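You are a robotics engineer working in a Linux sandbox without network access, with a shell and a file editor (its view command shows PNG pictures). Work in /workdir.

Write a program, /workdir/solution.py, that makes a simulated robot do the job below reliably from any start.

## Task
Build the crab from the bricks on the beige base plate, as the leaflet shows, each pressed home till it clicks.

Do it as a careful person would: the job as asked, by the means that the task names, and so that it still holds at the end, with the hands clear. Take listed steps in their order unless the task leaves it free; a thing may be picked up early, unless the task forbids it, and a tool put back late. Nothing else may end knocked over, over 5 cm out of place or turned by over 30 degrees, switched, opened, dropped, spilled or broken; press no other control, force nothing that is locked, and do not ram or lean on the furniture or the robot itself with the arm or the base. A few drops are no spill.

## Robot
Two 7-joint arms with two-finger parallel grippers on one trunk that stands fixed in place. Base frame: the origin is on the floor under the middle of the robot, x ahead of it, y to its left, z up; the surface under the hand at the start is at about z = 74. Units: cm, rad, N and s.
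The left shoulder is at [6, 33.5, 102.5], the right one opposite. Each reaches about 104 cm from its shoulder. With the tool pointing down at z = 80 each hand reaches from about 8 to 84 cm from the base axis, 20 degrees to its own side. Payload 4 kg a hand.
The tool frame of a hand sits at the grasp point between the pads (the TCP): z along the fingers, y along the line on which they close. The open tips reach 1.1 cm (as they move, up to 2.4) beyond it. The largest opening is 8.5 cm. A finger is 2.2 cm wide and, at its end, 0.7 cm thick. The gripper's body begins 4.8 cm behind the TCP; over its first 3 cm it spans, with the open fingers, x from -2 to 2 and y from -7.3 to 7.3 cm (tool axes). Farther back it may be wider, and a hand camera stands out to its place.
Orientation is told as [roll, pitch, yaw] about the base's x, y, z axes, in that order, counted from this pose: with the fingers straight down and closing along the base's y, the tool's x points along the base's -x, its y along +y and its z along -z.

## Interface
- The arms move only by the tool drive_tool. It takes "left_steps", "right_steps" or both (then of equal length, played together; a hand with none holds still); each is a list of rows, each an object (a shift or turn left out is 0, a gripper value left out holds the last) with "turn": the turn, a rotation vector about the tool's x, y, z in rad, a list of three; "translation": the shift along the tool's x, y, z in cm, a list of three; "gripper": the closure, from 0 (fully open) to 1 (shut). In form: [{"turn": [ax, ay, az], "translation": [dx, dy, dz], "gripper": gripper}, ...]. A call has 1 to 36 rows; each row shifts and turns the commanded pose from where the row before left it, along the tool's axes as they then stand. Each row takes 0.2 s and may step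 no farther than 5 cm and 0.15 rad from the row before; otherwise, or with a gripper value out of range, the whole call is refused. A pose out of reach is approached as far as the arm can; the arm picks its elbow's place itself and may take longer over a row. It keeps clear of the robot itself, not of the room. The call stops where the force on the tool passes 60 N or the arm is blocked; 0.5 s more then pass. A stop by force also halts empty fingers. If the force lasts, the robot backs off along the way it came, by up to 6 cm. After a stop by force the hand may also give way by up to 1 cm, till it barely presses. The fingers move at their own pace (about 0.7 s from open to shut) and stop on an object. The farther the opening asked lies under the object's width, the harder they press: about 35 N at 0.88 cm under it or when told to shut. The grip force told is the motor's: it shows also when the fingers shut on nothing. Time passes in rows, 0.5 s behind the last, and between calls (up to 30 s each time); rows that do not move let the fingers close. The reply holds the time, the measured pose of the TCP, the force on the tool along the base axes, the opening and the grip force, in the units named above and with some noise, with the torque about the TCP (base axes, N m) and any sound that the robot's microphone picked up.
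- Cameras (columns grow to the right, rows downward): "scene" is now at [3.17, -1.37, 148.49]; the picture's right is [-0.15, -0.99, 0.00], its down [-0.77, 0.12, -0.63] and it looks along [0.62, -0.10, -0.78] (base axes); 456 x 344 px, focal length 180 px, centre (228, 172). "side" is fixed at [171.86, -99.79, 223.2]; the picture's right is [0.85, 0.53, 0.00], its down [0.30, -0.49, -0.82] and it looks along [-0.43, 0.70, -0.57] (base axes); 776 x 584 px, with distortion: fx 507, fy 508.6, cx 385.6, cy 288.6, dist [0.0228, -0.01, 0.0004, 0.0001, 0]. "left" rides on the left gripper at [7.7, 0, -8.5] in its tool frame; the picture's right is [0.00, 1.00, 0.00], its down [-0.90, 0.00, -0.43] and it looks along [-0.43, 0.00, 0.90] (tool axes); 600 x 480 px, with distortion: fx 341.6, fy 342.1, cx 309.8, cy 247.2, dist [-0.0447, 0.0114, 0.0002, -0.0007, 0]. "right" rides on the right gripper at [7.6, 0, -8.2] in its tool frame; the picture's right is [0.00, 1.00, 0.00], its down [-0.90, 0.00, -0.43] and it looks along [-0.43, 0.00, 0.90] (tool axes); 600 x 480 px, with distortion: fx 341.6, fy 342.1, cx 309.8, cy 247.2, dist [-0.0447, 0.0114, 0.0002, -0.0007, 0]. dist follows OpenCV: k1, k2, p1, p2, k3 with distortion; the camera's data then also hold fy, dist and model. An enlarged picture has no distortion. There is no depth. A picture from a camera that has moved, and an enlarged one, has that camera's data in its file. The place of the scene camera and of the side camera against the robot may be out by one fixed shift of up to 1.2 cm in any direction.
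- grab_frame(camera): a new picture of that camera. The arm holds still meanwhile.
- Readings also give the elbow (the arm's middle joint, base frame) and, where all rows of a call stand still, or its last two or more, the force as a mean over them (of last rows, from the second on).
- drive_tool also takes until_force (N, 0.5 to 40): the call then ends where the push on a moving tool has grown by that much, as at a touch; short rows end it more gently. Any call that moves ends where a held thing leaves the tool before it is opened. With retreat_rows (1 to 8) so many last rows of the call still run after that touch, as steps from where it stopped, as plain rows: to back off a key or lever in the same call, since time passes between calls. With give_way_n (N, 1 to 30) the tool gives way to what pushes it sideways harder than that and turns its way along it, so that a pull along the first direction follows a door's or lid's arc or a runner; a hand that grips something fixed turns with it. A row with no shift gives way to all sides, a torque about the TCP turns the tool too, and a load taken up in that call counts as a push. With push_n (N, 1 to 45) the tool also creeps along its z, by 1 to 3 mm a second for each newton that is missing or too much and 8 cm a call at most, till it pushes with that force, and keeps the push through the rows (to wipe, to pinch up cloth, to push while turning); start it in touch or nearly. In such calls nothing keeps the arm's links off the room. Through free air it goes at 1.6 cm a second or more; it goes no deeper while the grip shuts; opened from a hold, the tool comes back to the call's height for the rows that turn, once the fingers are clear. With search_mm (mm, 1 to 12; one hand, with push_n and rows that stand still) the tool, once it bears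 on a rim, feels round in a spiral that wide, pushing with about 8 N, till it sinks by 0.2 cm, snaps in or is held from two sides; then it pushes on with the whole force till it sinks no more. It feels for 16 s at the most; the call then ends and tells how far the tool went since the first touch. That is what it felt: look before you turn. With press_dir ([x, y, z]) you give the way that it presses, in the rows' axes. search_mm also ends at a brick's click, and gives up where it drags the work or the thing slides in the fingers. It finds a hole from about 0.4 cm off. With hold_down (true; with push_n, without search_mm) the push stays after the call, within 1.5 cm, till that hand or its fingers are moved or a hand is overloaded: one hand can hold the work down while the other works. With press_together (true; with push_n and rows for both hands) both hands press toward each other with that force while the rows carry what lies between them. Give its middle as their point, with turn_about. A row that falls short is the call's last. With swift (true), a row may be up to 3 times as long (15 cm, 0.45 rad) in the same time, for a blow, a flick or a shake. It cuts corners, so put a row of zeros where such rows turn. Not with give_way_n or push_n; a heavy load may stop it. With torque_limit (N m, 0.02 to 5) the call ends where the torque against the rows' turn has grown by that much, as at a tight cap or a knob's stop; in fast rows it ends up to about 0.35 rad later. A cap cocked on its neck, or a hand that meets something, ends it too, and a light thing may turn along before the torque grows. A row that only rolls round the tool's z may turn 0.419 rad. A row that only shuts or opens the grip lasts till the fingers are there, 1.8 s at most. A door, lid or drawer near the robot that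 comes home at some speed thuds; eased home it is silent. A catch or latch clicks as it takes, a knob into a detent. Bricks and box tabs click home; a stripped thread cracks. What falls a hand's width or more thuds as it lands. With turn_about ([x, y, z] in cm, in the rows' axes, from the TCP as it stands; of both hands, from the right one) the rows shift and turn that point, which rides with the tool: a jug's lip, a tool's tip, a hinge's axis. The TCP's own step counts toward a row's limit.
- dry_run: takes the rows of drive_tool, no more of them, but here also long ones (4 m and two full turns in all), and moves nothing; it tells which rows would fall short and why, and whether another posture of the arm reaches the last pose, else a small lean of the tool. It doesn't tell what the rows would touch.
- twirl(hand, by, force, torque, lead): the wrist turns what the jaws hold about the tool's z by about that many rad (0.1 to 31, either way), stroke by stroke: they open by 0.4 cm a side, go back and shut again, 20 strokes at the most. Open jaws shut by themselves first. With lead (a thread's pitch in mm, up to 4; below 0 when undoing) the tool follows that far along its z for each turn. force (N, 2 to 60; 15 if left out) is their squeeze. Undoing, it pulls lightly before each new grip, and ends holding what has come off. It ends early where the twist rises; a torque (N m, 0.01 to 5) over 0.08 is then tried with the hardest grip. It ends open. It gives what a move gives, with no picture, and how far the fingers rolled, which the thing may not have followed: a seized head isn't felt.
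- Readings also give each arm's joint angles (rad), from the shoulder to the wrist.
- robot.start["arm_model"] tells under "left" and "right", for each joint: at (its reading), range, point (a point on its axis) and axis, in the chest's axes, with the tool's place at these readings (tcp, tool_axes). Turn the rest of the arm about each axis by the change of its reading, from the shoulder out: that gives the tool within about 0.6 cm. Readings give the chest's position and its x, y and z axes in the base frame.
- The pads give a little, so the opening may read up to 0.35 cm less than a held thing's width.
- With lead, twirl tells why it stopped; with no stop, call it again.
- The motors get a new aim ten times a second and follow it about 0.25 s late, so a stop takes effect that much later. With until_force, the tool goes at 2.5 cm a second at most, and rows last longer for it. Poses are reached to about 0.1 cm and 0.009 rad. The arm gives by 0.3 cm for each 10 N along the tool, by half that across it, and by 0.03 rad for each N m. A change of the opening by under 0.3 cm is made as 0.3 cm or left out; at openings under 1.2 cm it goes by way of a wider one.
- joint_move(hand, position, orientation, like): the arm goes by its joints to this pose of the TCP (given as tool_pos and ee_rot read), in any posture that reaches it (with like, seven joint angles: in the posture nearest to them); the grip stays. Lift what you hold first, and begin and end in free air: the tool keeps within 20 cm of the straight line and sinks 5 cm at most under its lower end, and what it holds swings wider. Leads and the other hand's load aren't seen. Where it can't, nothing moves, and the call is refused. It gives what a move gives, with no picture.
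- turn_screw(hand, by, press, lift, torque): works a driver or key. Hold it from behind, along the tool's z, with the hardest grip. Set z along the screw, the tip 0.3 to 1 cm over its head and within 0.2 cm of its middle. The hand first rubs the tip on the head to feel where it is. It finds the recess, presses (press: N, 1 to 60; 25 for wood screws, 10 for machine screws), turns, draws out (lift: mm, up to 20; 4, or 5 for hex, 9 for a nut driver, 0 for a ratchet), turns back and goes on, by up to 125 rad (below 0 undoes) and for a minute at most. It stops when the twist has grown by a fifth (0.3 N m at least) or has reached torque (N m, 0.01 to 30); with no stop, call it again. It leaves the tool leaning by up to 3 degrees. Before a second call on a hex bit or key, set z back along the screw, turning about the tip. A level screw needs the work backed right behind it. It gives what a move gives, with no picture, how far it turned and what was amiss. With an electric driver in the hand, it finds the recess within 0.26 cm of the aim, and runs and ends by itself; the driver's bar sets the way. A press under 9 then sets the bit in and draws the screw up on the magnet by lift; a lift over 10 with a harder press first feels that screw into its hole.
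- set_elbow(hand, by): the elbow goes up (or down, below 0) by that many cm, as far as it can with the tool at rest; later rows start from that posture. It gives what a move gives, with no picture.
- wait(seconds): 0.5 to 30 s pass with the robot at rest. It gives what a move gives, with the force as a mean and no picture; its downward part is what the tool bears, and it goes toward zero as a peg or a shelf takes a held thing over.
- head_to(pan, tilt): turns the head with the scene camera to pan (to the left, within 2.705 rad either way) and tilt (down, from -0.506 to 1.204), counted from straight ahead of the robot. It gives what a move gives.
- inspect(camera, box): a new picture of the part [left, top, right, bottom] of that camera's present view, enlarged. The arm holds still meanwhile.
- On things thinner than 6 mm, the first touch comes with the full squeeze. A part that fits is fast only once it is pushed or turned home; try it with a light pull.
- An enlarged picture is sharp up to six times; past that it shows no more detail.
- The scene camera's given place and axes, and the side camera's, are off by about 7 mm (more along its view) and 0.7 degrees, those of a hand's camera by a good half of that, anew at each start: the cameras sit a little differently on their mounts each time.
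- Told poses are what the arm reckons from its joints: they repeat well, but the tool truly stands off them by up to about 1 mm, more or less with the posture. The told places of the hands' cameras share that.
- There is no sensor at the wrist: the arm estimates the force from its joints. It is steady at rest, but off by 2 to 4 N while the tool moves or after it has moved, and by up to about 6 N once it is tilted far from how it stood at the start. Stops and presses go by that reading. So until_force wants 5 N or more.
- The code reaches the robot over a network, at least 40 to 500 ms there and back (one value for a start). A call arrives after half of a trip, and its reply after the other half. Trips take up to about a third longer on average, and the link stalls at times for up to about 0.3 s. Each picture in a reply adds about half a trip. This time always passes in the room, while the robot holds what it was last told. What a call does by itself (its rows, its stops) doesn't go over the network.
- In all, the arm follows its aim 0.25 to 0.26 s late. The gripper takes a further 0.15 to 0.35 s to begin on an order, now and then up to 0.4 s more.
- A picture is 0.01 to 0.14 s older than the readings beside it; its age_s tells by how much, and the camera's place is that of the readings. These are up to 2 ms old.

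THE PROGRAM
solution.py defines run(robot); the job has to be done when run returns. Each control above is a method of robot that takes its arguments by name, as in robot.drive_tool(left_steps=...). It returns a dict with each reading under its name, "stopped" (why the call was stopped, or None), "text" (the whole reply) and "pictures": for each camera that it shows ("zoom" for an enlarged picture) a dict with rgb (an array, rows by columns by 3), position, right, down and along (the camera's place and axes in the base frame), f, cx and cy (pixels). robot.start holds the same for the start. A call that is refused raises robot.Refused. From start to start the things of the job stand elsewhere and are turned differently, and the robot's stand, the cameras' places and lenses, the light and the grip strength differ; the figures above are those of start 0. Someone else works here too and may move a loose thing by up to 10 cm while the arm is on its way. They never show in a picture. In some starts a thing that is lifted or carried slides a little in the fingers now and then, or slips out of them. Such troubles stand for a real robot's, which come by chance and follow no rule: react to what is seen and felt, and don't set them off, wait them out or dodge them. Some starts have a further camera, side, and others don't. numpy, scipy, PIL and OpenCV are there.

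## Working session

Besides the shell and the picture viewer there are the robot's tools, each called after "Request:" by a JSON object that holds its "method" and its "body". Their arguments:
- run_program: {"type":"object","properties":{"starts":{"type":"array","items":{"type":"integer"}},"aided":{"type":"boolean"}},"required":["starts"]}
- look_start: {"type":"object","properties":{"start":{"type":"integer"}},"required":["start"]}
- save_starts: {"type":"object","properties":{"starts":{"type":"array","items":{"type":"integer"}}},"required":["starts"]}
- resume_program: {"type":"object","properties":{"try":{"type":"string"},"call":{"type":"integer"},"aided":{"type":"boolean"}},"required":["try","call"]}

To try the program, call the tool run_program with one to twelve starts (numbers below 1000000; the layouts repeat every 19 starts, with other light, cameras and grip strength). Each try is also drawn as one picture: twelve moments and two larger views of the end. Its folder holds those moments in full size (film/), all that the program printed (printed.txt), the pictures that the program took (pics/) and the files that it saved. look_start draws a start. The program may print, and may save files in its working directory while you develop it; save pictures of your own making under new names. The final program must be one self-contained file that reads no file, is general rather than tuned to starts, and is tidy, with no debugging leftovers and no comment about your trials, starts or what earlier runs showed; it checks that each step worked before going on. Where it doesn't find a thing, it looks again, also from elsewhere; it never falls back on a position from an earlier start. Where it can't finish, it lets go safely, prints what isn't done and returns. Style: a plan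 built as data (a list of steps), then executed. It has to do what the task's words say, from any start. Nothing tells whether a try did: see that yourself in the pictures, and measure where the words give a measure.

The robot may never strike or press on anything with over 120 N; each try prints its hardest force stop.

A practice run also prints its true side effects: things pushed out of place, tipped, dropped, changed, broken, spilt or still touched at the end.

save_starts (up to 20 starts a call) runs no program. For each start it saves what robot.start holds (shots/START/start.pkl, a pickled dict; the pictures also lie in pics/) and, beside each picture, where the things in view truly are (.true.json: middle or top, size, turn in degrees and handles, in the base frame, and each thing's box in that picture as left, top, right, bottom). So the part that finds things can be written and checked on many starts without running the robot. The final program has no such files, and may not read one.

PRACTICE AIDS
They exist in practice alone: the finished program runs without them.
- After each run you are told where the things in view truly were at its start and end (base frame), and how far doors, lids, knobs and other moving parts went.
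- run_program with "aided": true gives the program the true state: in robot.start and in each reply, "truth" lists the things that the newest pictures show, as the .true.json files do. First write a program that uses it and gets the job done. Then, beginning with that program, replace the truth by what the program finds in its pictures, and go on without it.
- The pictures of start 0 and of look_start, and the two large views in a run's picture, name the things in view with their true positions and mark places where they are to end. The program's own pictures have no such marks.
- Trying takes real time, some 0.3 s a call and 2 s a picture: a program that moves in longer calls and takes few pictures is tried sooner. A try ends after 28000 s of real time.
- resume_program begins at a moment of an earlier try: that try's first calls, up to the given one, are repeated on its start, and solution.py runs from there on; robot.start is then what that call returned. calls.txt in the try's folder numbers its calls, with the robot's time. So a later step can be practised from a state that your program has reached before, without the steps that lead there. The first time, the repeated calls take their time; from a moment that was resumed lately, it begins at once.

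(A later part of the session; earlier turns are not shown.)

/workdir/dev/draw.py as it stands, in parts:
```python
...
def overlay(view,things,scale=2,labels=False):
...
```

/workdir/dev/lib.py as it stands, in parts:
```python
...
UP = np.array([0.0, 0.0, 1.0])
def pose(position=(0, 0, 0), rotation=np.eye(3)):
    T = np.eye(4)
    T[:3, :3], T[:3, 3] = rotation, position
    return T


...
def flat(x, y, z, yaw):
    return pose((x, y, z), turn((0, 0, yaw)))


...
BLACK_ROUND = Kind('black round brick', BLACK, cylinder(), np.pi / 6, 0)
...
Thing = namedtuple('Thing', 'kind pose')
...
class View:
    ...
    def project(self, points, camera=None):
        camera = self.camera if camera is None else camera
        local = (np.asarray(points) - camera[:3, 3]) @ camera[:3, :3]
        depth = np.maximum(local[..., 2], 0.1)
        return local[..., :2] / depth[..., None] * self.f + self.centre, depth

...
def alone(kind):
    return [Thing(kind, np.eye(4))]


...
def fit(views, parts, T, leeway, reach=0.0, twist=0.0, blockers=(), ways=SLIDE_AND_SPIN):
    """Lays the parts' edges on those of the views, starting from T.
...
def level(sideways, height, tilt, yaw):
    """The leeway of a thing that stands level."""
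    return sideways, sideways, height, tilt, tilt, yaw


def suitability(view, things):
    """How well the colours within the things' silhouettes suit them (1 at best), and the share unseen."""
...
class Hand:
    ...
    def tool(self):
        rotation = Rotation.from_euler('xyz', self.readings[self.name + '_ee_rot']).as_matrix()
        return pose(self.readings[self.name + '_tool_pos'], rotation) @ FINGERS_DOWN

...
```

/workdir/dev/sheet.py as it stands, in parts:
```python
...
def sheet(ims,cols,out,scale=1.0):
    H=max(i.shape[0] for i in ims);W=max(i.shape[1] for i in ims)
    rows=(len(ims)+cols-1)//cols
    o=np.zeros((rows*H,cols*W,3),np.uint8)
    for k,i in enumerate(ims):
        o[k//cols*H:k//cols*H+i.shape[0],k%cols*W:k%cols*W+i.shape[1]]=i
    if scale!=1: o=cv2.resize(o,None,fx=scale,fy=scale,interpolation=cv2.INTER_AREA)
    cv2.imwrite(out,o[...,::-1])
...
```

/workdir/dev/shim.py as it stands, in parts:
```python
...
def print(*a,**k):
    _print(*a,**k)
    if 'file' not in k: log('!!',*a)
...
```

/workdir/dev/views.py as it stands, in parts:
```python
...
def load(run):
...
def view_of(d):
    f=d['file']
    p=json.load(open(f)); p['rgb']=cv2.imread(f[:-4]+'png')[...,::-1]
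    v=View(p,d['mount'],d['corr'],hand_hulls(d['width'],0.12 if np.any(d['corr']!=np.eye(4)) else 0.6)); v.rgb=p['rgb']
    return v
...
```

View /workdir/dev/a.png

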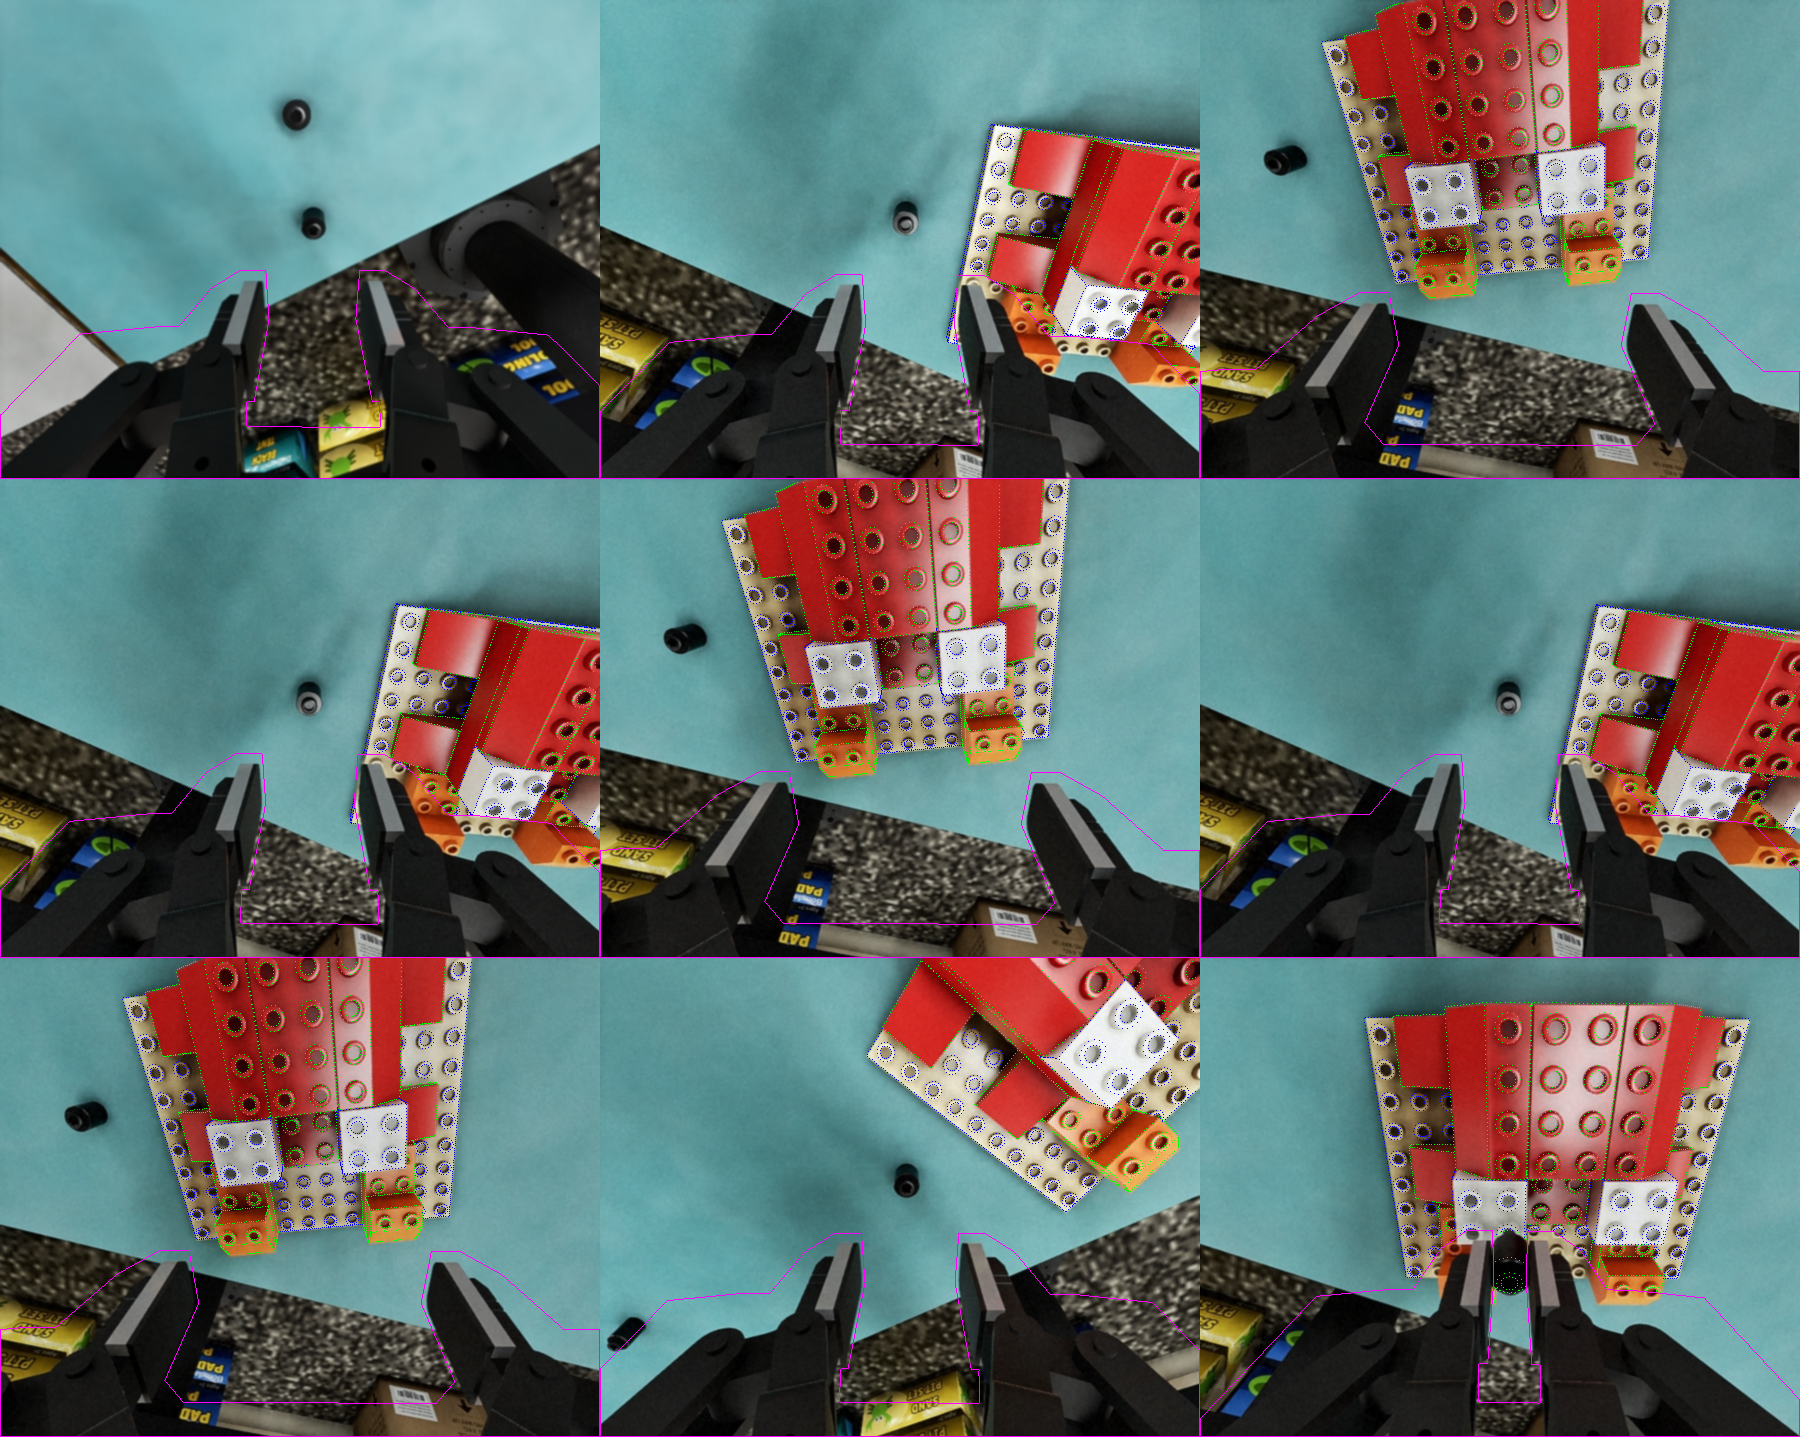

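```bash
cd /workdir && dev/S 503 545 runs/020_start1
```

```text
> take step12[18] #503 1421s
> pick left black round(52.90 27.48 74.05 y.0 t.0) grip(52.90 27.47 77.12 y-30.0 t.0)w1.56 #503 1422s
.504 984 r 8 [50.01 -36.11 94.07] [.005 -.002 -3.053] F [.7 -.7 .6] w 6.05 .0
.505 986 l 5 [52.88 27.45 86.12] [-.003 .0 2.612] F [-.5 -.1 -.2] w 3.83 .2
 saw #506 2 of 2
.507 988 l 4 [52.87 27.56 79.57] [-.001 .002 2.612] F [.9 -1.5 -.3] w 2.83 .0
.508 990 l 6 [52.85 27.5 77.03] [-.001 .002 2.612] F [.0 .3 .2] w 2.83 .1
.509 991 l 1 [52.85 27.49 77.07] [-.002 .002 2.622] F [-.1 1.5 1.4] w 1.57 37.8
> put_down step=step12[18] #509 1431s
.510 995 l 12 [58.83 -1.02 80.22] [.002 .007 2.091] F [-.1 -.5 -.3] w 1.57 37.7
.511 998 l 12 [59.1 -1.06 77.05] [-.009 -.002 2.091] F [1.6 -.2 2.9] w 1.57 38.1 touch
.512 1000 l 4 [59.0 -1.02 80.04] [-.007 -.002 2.091] F [1.0 .0 .0] w 2.83 .1
> pick right black round(59.10 -1.01 74.09 y119.8 t.0) grip(59.10 -1.01 77.16 y29.8 t.0)w1.56 False #512 1443s
.513 1003 l 13 [50.0 36.12 94.03] [.004 -.004 2.726] F [-1.5 -.3 -.8] w 2.83 .1
.514 1006 r 11 [58.91 -1.05 85.95] [.003 -.005 -2.618] F [-1.3 -1.7 1.4] w 3.83 .2
 saw #515 1 of 2 plate (62.86 -14.35 74.04 y-66.2 t.3)
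!! trying again as the black round is not where it was seen
> look_at_work #515 1449s
.516 1009 r 5 [59.89 -15.36 87.88] [.005 .0 -2.843] F [-.1 1.1 -.4] w 8.53 .1
 saw #517 2 of 2 plate (62.82 -14.35 74.07 y-66.2 t.2)
== state 517 built 18
> take step12[18] #517 1453s
> pick right black round(59.04 -.76 74.03 y.0 t.0) grip(59.04 -.76 77.10 y30.0 t.0)w1.56 False #517 1453s
.518 1012 r 5 [58.85 -.85 85.84] [.005 -.005 -2.618] F [-.8 .1 .1] w 3.83 .0
 saw #519 1 of 2 plate (62.83 -14.35 74.04 y-66.2 t.3)
!! trying again as the black round is not where it was seen
> look_at_work #519 1456s
.520 1014 r 5 [59.86 -15.31 87.91] [.007 -.002 -2.841] F [-.4 -.1 2.5] w 8.53 .0
 saw #521 2 of 2 plate (62.81 -14.36 74.06 y-66.2 t.2)
== state 521 built 18
> take step12[18] #521 1460s
> pick right black round(59.04 -.77 74.03 y.0 t.0) grip(59.04 -.77 77.10 y30.0 t.0)w1.56 False #521 1460s
.522 1017 r 5 [58.88 -.8 85.83] [.007 -.007 -2.609] F [.8 -1.4 1.5] w 3.89 .1
 saw #523 1 of 2 plate (62.82 -14.33 74.05 y-66.2 t.3)
!! trying again as the black round is not where it was seen
> look_at_work #523 1463s
.524 1020 r 5 [59.88 -15.29 87.9] [.002 -.005 -2.84] F [-1.0 .4 .3] w 8.53 .0
 saw #525 2 of 2 plate (62.81 -14.33 74.06 y-66.2 t.2)
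== state 525 built 18
> take step12[18] #525 1467s
> pick right black round(59.04 -.75 74.03 y.0 t.0) grip(59.04 -.75 77.10 y-30.0 t.0)w1.56 False #525 1467s
.526 1023 r 7 [58.89 -.86 85.88] [.005 -.002 2.623] F [1.7 -1.0 .9] w 3.89 .1
 saw #527 2 of 2 plate (62.81 -14.31 74.07 y-66.2 t.2)
.528 1025 r 4 [58.83 -.87 79.19] [.005 -.002 2.623] F [.2 .1 1.3] w 2.89 .0
.529 1027 r 6 [59.06 -.62 77.09] [.0 .002 2.616] F [-.9 .4 2.4] w 2.89 .1
.530 1029 r 1 [59.07 -.61 77.13] [-.002 .002 2.618] F [-1.1 .3 2.6] w 1.57 38.1
> lower_to_seat step12[18] #530 1475s
.531 1032 r 10 [60.98 -12.53 85.05] [.004 .007 -2.725] F [-.5 -1.1 1.9] w 1.57 38.0
 fit black round (61.05 -12.56 81.90 y23.9 t.3) d [-.059 -.024 .015 -0. .001 -0. ] o.65 e8
 fit black round (60.97 -12.59 81.78 y23.9 t1.0) d [-.146 -.061 -.107 .005 -.011 0. ] o.73 e10
 fit beige base plate (62.81 -14.34 74.05 y-66.2 t.3) d [.002 -.034 -.005 .002 -.004 -0. ] o.75 e1199
 fit beige base plate (62.81 -14.34 74.05 y-66.2 t.3) d [0. 0. -0. 0. -0. 0.] o.75 e1202
.533 1034 r 2 [61.16 -12.44 84.48] [.004 .005 -2.724] F [-1.7 -1.8 3.8] w 1.57 37.9
 fit black round (61.21 -12.48 81.35 y23.8 t.3) d [-.005 -.002 .001 -0. 0. -0. ] o.70 e10
 fit black round (61.11 -12.52 81.20 y23.8 t1.1) d [-.105 -.044 -.15 .005 -.012 0. ] o.78 e13
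 fit beige base plate (62.82 -14.36 74.04 y-66.2 t.3) d [.002 -.018 -.011 0. -0. -0. ] o.76 e1171
.535 1036 r 5 [61.08 -12.44 83.67] [.004 .007 -2.724] F [-1.6 -2.4 6.5] w 1.57 37.9 heard: click
< lower_to_seat (61.13 -12.48 83.52 y23.8 t.5)
> find_studs step12[18] (61.13 -12.48 83.52 y23.8 t.5) #535 1487s
.536 1040 r 19 [61.16 -12.48 83.62] [.002 .007 -2.724] F [-.2 -1.1 9.5] w 1.57 37.5
.537 1041 r 1 [61.13 -12.49 83.59] [.004 .006 -2.716] F [-.7 -.7 3.9] w 1.57 38.1
> stand_back step12[18] #537 1507s
.538 1043 r 3 [61.05 -12.55 86.0] [.002 .007 -2.714] F [.7 -.4 1.0] w 2.43 .0
.539 1045 r 4 [61.07 -12.54 88.53] [.002 .007 -2.714] F [-1.5 .5 .3] w 6.05 .1
 fit beige base plate (62.90 -14.40 74.08 y-66.1 t.3) d [.088 -.041 .028 .002 -.004 .002] o.73 e1446
 fit beige base plate (62.91 -14.40 74.08 y-66.1 t.3) d [0. 0. 0. -0. -0. 0.] o.73 e1445
 fit black round (61.16 -12.56 80.44 y23.9 t.3) d [-.015 -.021 -.044 -.003 -.001 -0. ] o.72 e25
< stand_back [-.023 -.013 -.044 -.003 0. 0. ]
== state 540 built 19
> take step12[19] #540 1512s
> pick left black round(58.93 25.05 74.07 y.0 t.1) grip(58.93 25.05 77.14 y-30.0 t.1)w1.56 #540 1513s
.541 1048 r 8 [50.05 -36.07 93.99] [.003 .0 -3.137] F [.6 -.6 .4] w 6.05 .0
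.542 1050 l 6 [58.91 25.07 86.08] [.005 .0 2.622] F [-.3 -1.3 .7] w 3.83 .0
 saw #543 1 of 1
.544 1052 l 4 [58.9 25.07 79.42] [.005 .0 2.622] F [-.4 -.8 .1] w 2.83 .0
.545 1054 l 6 [58.92 24.98 77.09] [.002 -.007 2.613] F [-.5 -.2 .4] w 2.83 .0
```

```bash
cd /workdir && cat dev/draw.py; cat > dev/t11.py <<'E'
import sys; sys.path.insert(0,'/workdir/dev')
from views import *
ims=[]
def crop(v,p,th,r=40,k=5):
    uv=v.project(np.array([p]))[0][0].astype(int)
    im=np.clip((v.rgb/255.)**0.55*255,0,255).astype(np.uint8)
    o=v.rgb; v.rgb=im; big=overlay(v,th,k); v.rgb=o
    a=cv2.resize(im[uv[1]-r:uv[1]+r,uv[0]-r:uv[0]+r],None,fx=k,fy=k,interpolation=cv2.INTER_CUBIC)
    return [a,big[(uv[1]-r)*k:(uv[1]+r)*k,(uv[0]-r)*k:(uv[0]+r)*k]]
D=load('runs/020_start1')
for n in (515,517,527):
    v=view_of(D[n]); T=flat(59.04,-.76,74.03,0)
    r=fit([v],alone(BLACK_ROUND),T,level(1,.1,.005,0),.4); th=Thing(BLACK_ROUND,r.pose)
    print(n,r.outline,r.support,suitability(v,[th]))
    ims+=crop(v,T[:3,3]+UP,[th])
for run,n in (('runs/020_start1',534),):
    d=load(run)[n]; v=view_of(d); th=Thing(BLACK_ROUND,v.tool@d['held'].pose); ims+=crop(v,th.pose[:3,3]+UP,[th])
D=load('runs/020_start2')
for n in [n for n in D if D[n]['held'] and D[n]['held'].kind is BLACK_ROUND][:20:5]:
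    d=D[n]; v=view_of(d); th=Thing(BLACK_ROUND,v.tool@d['held'].pose); ims+=crop(v,th.pose[:3,3]+UP,[th]); print(n)
sheet(ims,4,'dev/a.png')
E
python dev/t11.py; dev/S 480 570 runs/020_start2 | grep -E "black|!!"
```

```text
from lib import *
def overlay(view,things,scale=2,labels=False):
    im=np.clip(view.smooth,0,255).astype(np.uint8)
    if labels:
        pal=np.array([[128,128,128],[0,160,160],[220,0,0],[255,140,0],[200,190,90],[255,255,255],[0,0,0],[120,0,160]],np.uint8)
        im=pal[view.labels]
    im=cv2.resize(im,None,fx=scale,fy=scale,interpolation=cv2.INTER_CUBIC)
    for c in cv2.findContours(view.covered.astype(np.uint8),cv2.RETR_LIST,cv2.CHAIN_APPROX_SIMPLE)[0]:
        cv2.polylines(im,[(c*scale).astype(np.int32)],True,(255,0,255),1)
    for t in things:
        e=Edges(view,alone(t.kind),t.pose,[o for o in things if o is not t],0.1)
        if e.count>=20:
            for u,v in (e.uv+0.5)*scale-0.5:
                im[int(v):int(v)+scale,int(u):int(u)+scale]=(0,255,0) if t.kind.colour not in (WHITE,BEIGE) else (0,0,255)
    return im
515 0.7302976786092724 0.711161719500796 (np.float64(0.2280361757105943), np.float64(0.0))
517 0.7412263042086783 0.7010174469538435 (np.float64(0.694234404536862), np.float64(0.0))
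527 0.7419537028197066 0.7143331187595231 (np.float64(0.5856041131105398), np.float64(0.0))
520
546
594
620
> pick left black round(59.83 25.13 74.05 y.0 t.0) grip(59.83 25.13 77.12 y.0 t.0)w1.56 #503 1279s
> pick right black round(54.59 -2.43 74.07 y-29.9 t.0) grip(54.59 -2.43 77.14 y.1 t.0)w1.56 False #512 1301s
 fit black round (62.58 -12.21 82.23 y-26.4 t.6) d [-.077 -.009 .016 0. .001 0. ] o.44 e-5
 fit black round (62.51 -12.18 82.21 y-26.4 t1.7) d [-.148 .027 -.003 .015 .031 0. ] o.64 e1
!! trying again as the black round has slid in the fingers
> pick right black round(69.52 -26.97 74.08 y-30.2 t.0) grip(69.52 -26.97 77.15 y-30.2 t.0)w1.56 False #525 1330s
 fit black round (62.62 -12.15 82.03 y-26.3 t.4) d [-.075 .001 .023 0. 0. -0. ] o.39 e-5
 fit black round (62.52 -12.09 81.92 y-26.3 t.8) d [-.18 .057 -.09 -.003 -.006 0. ] o.60 e-1
!! trying again as the black round has slid in the fingers
> pick right black round(55.98 -28.55 74.08 y-60.1 t.0) grip(55.98 -28.55 77.15 y-.1 t.0)w1.56 False #537 1354s
 fit black round (62.55 -12.25 82.23 y-26.1 t.5) d [-.088 .002 .021 0. 0. 0. ] o.43 e-4
 fit black round (62.45 -12.18 82.11 y-26.1 t.5) d [-.195 .076 -.1 -.001 -.001 -0. ] o.60 e-1
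!! trying again as the black round has slid in the fingers
> pick right black round(69.59 -26.94 74.08 y-29.9 t.0) grip(69.59 -26.94 77.15 y-89.9 t.0)w1.56 False #549 1380s
 fit black round (62.49 -12.16 81.86 y-26.2 t.4) d [-.064 -.007 .007 0. .001 0. ] o.50 e-3
 fit black round (62.40 -12.12 81.75 y-26.2 t.3) d [-.162 .026 -.1 .001 .002 0. ] o.58 e0
 fit black round (62.61 -12.31 81.48 y-26.3 t.4) d [-.003 -.002 -.001 0. 0. 0. ] o.46 e-4
 fit black round (62.51 -12.28 81.39 y-26.3 t.7) d [-.106 .035 -.09 .008 .017 0. ] o.58 e0
 fit black round (62.42 -12.29 80.35 y-26.1 t1.0) d [-.016 .036 -.137 .002 -.01 0. ] o.56 e10
> pick left black round(66.64 17.12 74.05 y-.0 t.0) grip(66.64 17.12 77.12 y-.0 t.0)w1.56 #565 1428s
```

View /workdir/dev/a.png

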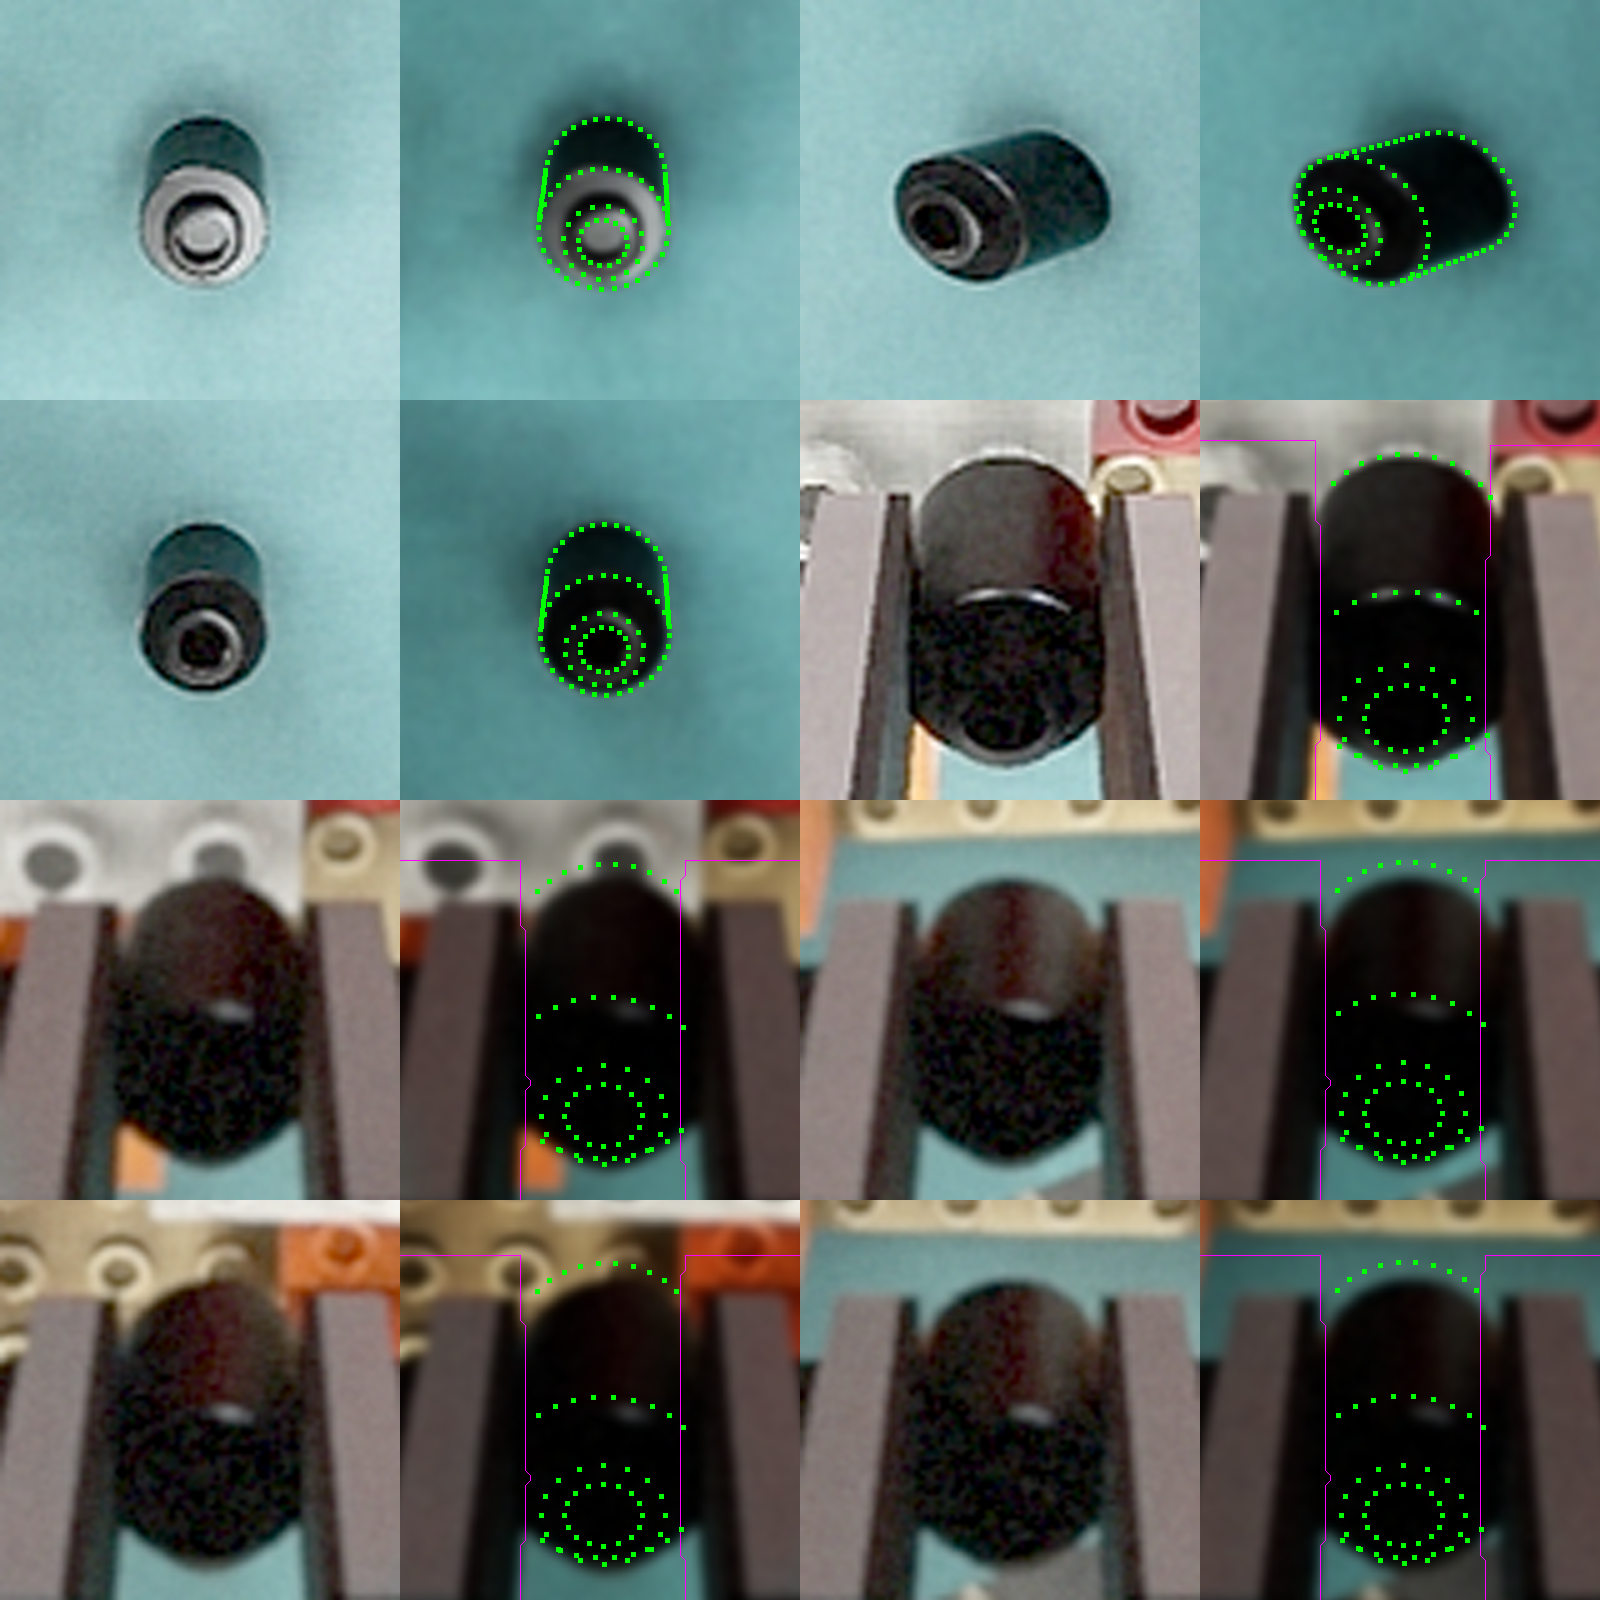

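```bash
cd /workdir && dev/S 0 110 runs/020_start2 | grep -v " fit " | cut -c1-150
```

```text
> survey 0 1 #2 2s
.3 2 l 7 [49.92 36.02 93.92] [-.002 .0 .457] F [.2 -.7 .0] w 8.53 .0
.4 4 r 4 [56.01 -19.91 97.94] [-.002 .003 -.136] F [-.1 .4 1.2] w 8.53 .1
 saw #5 5 of 4 plate (75.48 -11.60 73.57 y-115.8 t.5)
.6 8 r 6 [49.96 -36.02 94.0] [-.002 -.003 -.454] F [-.6 .2 .8] w 8.53 .1
.7 10 l 6 [55.97 19.96 97.94] [-.003 .005 .141] F [.6 -1.4 -1.3] w 8.53 .1
 saw #8 10 of 14
< survey [view#5,view#8]
> tune left #8 15s
.9 14 l 7 [61.43 19.0 79.45] [-.005 .0 .145] F [.2 -.4 .0] w .91 .2
.10 17 l 16 [61.41 19.05 76.44] [-.003 .0 .145] F [-1.6 -1.7 .2] w .91 .2 touch
.11 19 l 6 [70.04 18.41 90.09] [-.002 .003 .241] F [.6 -1.3 -.8] w 8.48 .0
 saw #12 10 of 16
.13 25 l 17 [63.42 20.38 90.11] [-.002 -.002 2.342] F [-.7 -1.5 .2] w 8.48 .1
 saw #14 7 of 16
.15 30 l 17 [65.14 13.65 90.02] [-.004 .0 -1.841] F [-.5 -2.1 -.8] w 8.48 .0
 saw #16 7 of 16
 calibration [-.0045 -.2987 -.1401 -.0009 -.0009 -.0011] table 74.06578964335404
> tune right #16 37s
.17 35 l 8 [50.05 35.9 94.15] [-.003 .002 -1.461] F [.0 -1.4 -1.2] w 8.48 .0
.18 37 r 9 [60.42 -15.89 79.49] [-.003 .002 -.082] F [.3 .0 .9] w .99 .0
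.19 40 r 16 [60.46 -15.95 76.45] [-.003 .0 -.082] F [-1.8 .1 2.8] w .99 .0 touch
.20 42 r 6 [69.69 -15.44 90.14] [.004 -.002 -.199] F [-1.2 -1.1 1.5] w 8.53 .0
 saw #21 2 of 17 plate (75.54 -11.63 73.55 y-115.8 t.5)
.22 47 r 17 [63.09 -17.63 90.14] [.007 .004 -2.3] F [-.3 .4 .6] w 8.53 .0
 saw #23 3 of 17 plate (74.63 -11.33 73.58 y-116.0 t.5)
.24 52 r 16 [64.5 -10.84 90.11] [-.004 .002 1.881] F [-1.5 -.4 .9] w 8.53 .1
 saw #25 4 of 16 plate (75.28 -10.71 73.57 y-115.7 t.2)
 calibration [.1938 -.1105 -.6879 .0022 .0041 .0014] table 74.0752646605464
> survey #25 59s
.26 61 r 32 [55.87 -20.06 98.17] [.003 -.005 -.143] F [.3 .5 -.9] w 8.53 .0
 saw #27 6 of 5 plate (75.09 -11.23 74.06 y-115.9 t.3)
.28 65 r 6 [71.86 -28.08 98.19] [.079 -.183 -.327] F [-.9 1.4 1.0] w 8.53 .0
 saw #29 6 of 8 plate (75.09 -11.27 74.08 y-115.7 t.0)
.30 69 r 7 [69.88 -8.02 98.17] [.122 -.281 -.047] F [.4 .5 1.0] w 8.53 .0
 saw #31 8 of 13 plate (75.14 -11.23 74.10 y-115.8 t.0)
.32 74 r 10 [49.78 -35.96 94.15] [.002 -.005 -.482] F [-.8 -.7 1.2] w 8.53 .1
.33 82 l 35 [56.08 19.87 98.14] [.004 .002 .138] F [-.3 -.5 -1.4] w 8.48 .1
 saw #34 11 of 19 plate (75.57 -11.49 73.62 y-115.6 t1.0)
.35 85 l 6 [72.03 27.96 98.06] [-.077 -.181 .328] F [.0 -.1 -1.6] w 8.48 .0
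 saw #36 6 of 19
.37 89 l 7 [70.06 7.91 98.04] [-.117 -.273 .04] F [.7 .2 -1.2] w 8.48 .0
 saw #38 7 of 19 plate (75.04 -11.14 74.07 y-115.8 t.3)
< survey [view#27,view#29,view#31,view#34]
== state 38 built 0
> drag_plate (62.04 -13.14 74.07 y-115.8 t.3) #38 103s
> look_at_work #38 103s
.39 94 l 10 [49.97 35.93 94.2] [.005 .004 .475] F [.6 -.3 -1.0] w 8.48 .2
.40 97 r 10 [72.41 -13.22 88.19] [.002 -.007 -.107] F [-.8 -.5 1.3] w 8.53 .0
 saw #41 1 of 19 plate (75.14 -11.24 74.08 y-115.8 t.1)
.42 100 r 5 [75.0 -11.37 78.82] [.042 -.044 -.455] F [-1.0 -.3 1.4] w .0 20.5
.43 102 r 8 [75.06 -11.26 77.51] [.042 -.044 -.455] F [-.5 -.4 1.8] w .0 20.2 touch
.44 108 r 27 [62.25 -13.11 77.5] [.05 -.049 -.456] F [2.0 2.0 8.6] w .0 14.9
.45 109 r 2 [61.96 -13.32 79.85] [.044 -.051 -.455] F [.2 -.3 1.3] w .0 20.1
> look_at_work #45 124s
.46 111 r 5 [72.85 -14.05 88.04] [.0 .003 -.487] F [.1 -.1 .2] w 8.48 .0
 saw #47 1 of 19 plate (62.17 -13.26 74.11 y-118.1 t.1)
> take step2[0] #47 127s
> pick left white 2x4(71.08 29.74 74.10 y102.7 t.1) grip(71.08 29.74 77.08 y-77.3 t.1)w3.16 #47 127s
.48 115 r 10 [50.04 -36.01 94.16] [-.002 .007 -.827] F [-1.2 -.2 .3] w 8.48 .0
.49 118 l 11 [71.05 29.64 86.11] [.005 -.004 1.794] F [-.7 .2 -.5] w 5.49 .1
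 saw #50 3 of 19
.51 120 l 4 [70.91 29.6 79.35] [.005 -.004 1.792] F [.5 -.6 -1.3] w 4.47 .1
.52 122 l 6 [71.02 29.74 76.99] [.007 -.003 1.792] F [.8 -1.2 -.5] w 4.47 .1
.53 124 l 1 [71.02 29.73 77.02] [.005 -.003 1.792] F [.8 -1.1 -.5] w .0 20.2
.54 126 l 2 [71.0 29.75 81.07] [.005 -.003 1.792] F [-.6 -1.3 -1.8] w 4.52 .0
!! trying again as the fingers missed the white 2x4
> look_at_work #54 141s
.55 128 l 8 [49.96 35.9 94.18] [.002 -.004 1.91] F [-.3 .0 -.5] w 4.52 .0
.56 131 r 8 [64.96 -14.49 88.05] [-.005 .005 -.425] F [-.6 .2 .7] w 8.48 .1
 saw #57 2 of 19 plate (62.29 -13.17 74.09 y-118.2 t.1)
== state 57 built 0
> take step2[0] #57 146s
> pick left white 2x4(71.01 29.71 74.10 y102.7 t.1) grip(71.01 29.70 77.08 y-77.3 t.1)w3.16 #57 147s
.58 135 r 8 [50.07 -36.05 94.15] [.0 .003 -.798] F [-1.1 -.3 1.2] w 8.48 .1
.59 137 l 7 [70.95 29.61 85.97] [.009 -.009 1.796] F [-1.3 -.5 -.4] w 5.51 .1
 saw #60 2 of 18
!! trying again as the white 2x4 is not where it was seen
> look_at_work #60 153s
.61 140 l 7 [49.99 35.88 94.16] [.001 .0 1.909] F [-1.2 -.2 .6] w 5.51 .1
.62 142 r 8 [65.07 -14.32 88.0] [.0 .005 -.395] F [-.8 -.3 1.4] w 8.48 .0
 saw #63 2 of 17 plate (62.27 -13.15 74.06 y-118.2 t.1)
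== state 63 built 0
> take step2[0] #63 158s
> pick left white 2x4(71.06 7.53 74.11 y104.1 t.1) grip(71.05 7.53 77.10 y-75.9 t.1)w3.16 #63 159s
.64 146 r 8 [50.1 -36.05 94.11] [-.003 .011 -.759] F [-1.2 .0 1.6] w 8.48 .0
.65 149 l 11 [71.01 7.42 85.92] [.0 -.005 1.82] F [-.2 -.3 -.6] w 5.51 .1
 saw #66 6 of 17
.67 152 l 4 [71.01 7.45 79.26] [.0 -.003 1.82] F [.0 -.8 .6] w 4.52 .1
.68 154 l 6 [71.14 7.49 77.01] [.0 -.005 1.82] F [.2 -.8 -1.5] w 4.52 .2
.69 156 l 1 [71.15 7.46 77.05] [.003 -.005 1.815] F [.0 -1.7 -1.6] w 3.17 24.6
> put_down step=step2[0] #69 171s
.70 160 l 16 [52.43 -3.09 79.98] [.004 -.002 .005] F [-.1 .3 -.7] w 3.17 25.0
.71 162 l 11 [52.53 -2.96 77.05] [-.003 -.005 -.002] F [.2 -.4 -1.3] w 3.17 25.2 touch
.72 164 l 4 [52.43 -2.94 80.05] [-.003 .002 -.003] F [-.6 -1.2 -1.2] w 4.45 .1
> pick right white 2x4(52.56 -2.97 74.07 y-.1 t.0) grip(52.56 -2.97 77.05 y-.1 t.0)w3.16 False #72 181s
.73 167 l 12 [50.04 35.99 94.15] [.0 .0 .716] F [-.5 -.8 -.5] w 4.45 .1
.74 172 r 19 [52.55 -2.96 86.11] [-.006 -.011 -3.138] F [-.2 -.8 1.9] w 5.49 .0
 saw #75 3 of 17 plate (62.27 -13.16 74.08 y-118.1 t.4)
.76 174 r 4 [52.52 -2.88 79.43] [-.006 -.011 -3.138] F [-.8 -1.0 1.5] w 4.47 .1
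.77 177 r 6 [52.51 -2.96 77.09] [.003 -.001 3.136] F [-.7 -.1 .8] w 4.47 .1
.78 178 r 1 [52.51 -2.94 77.12] [.003 -.001 3.136] F [-.7 -.1 .9] w 3.17 24.5
> lower_to_seat step2[0] #78 193s
.79 181 r 11 [67.78 -16.24 79.25] [-.012 .004 -2.061] F [.2 -1.4 1.6] w 3.17 25.1
.81 183 r 2 [67.88 -16.11 78.73] [-.002 -.003 -2.061] F [-.6 -1.1 .4] w 3.17 24.5
.83 184 r 5 [67.95 -16.09 78.18] [.0 -.003 -2.061] F [-1.9 -.2 2.1] w 3.17 24.5 touch
< lower_to_seat (67.91 -16.15 77.77 y61.8 t.1)
> find_studs step2[0] (67.91 -16.15 77.77 y61.8 t.1) #83 202s
.84 189 r 19 [67.86 -16.33 78.09] [.0 -.002 -2.063] F [-.6 -1.4 5.2] w 3.17 24.9
.85 190 r 4 [67.85 -16.33 78.08] [.003 .0 -2.063] F [1.2 -1.2 11.9] w 3.17 24.9
.86 192 r 4 [67.84 -16.32 78.06] [.007 -.002 -2.063] F [1.4 -.8 20.3] w 3.17 24.3
.87 193 r 4 [67.86 -16.33 77.76] [.002 -.002 -2.063] F [2.9 -.6 24.8] w 3.17 25.0 heard: click
.88 194 r 2 [67.78 -16.37 77.74] [.003 -.003 -2.063] F [-1.0 -.3 .8] w 3.17 24.9
> stand_back step2[0] #88 216s
.89 196 r 3 [67.84 -16.35 80.31] [.003 -.002 -2.063] F [.0 -.7 1.8] w 4.03 .1
.90 197 r 4 [67.82 -16.36 82.84] [.003 -.002 -2.063] F [-.7 -.7 1.9] w 6.03 .2
< stand_back [-.01 .004 .042 .003 -.004 -.001]
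== state 91 built 1
> take step2[1] #91 220s
> search_for white 2x4 1 #91 220s
> survey 1.32 #91 220s
.92 201 r 15 [55.93 -21.38 98.06] [.005 -.004 -.161] F [-.2 -.5 1.3] w 8.53 .1
 saw #93 7 of 18 plate (62.18 -13.34 74.07 y-118.1 t.2)
.94 206 r 6 [71.93 -26.75 98.11] [.08 -.19 -.307] F [.0 -.4 .4] w 8.53 .2
 saw #95 4 of 18
.96 209 r 6 [69.89 -9.34 98.1] [.119 -.281 -.063] F [-.6 1.0 1.0] w 8.53 .1
 saw #97 6 of 18 plate (62.22 -13.34 74.11 y-118.1 t.2)
.98 214 r 10 [49.81 -35.96 93.98] [.003 -.002 -.478] F [-.2 -.5 .8] w 8.53 .0
.99 216 l 6 [55.96 21.27 98.12] [.0 .004 .153] F [-.7 .8 -.7] w 8.53 .0
 saw #100 10 of 19
.101 219 l 6 [72.08 26.6 98.12] [-.079 -.18 .3] F [-.3 .8 -.4] w 8.53 .0
 saw #102 6 of 19
.103 222 l 6 [69.98 9.22 98.11] [-.117 -.274 .054] F [.3 -.2 -.5] w 8.53 .0
 saw #104 6 of 19
< survey [view#93,view#95,view#97,view#100]
> pick left white 2x4(79.91 33.85 74.11 y100.4 t.1) grip(79.77 33.84 76.54 y-169.5 t4.7)w6.36 #104 252s
.105 227 l 9 [79.06 33.74 85.5] [-.012 -.082 .18] F [-.5 .0 -.2] w 8.53 .0
 saw #106 2 of 19
.107 229 l 4 [79.43 33.75 78.68] [-.012 -.084 .18] F [.6 -.9 .5] w 7.72 .0
.108 231 l 5 [79.65 33.84 76.55] [-.01 -.082 .178] F [-.9 .2 -.3] w 7.72 .0
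.109 233 l 1 [79.74 33.82 76.56] [-.01 -.084 .173] F [.2 -.9 -.9] w 6.37 24.6
> put_down step=step2[1] #109 262s
.110 237 l 15 [52.79 -4.04 79.58] [-.004 -.08 -.003] F [-.2 -1.6 -1.1] w 6.37 24.9
```

```bash
cd /workdir && python - <<'E'
import sys; sys.path.insert(0,'dev')
from views import *
ims=[]
for r in ('runs/020_start1','runs/020_start2'):
    D=load(r); n=max(D); ims.append(view_of(D[n]).rgb[:400].copy())
    print(n,D[n]['built'])
L=cv2.imread('dev/leaflet.png')[...,::-1]; print(L.shape)
top=np.hstack(ims); L=cv2.resize(L,(1200,int(L.shape[0]*1200/L.shape[1])),interpolation=cv2.INTER_AREA)
cv2.imwrite('dev/a.png',np.vstack([top,L])[...,::-1])
E
```

```text
616 20
641 20
(2100, 2970, 3)
```

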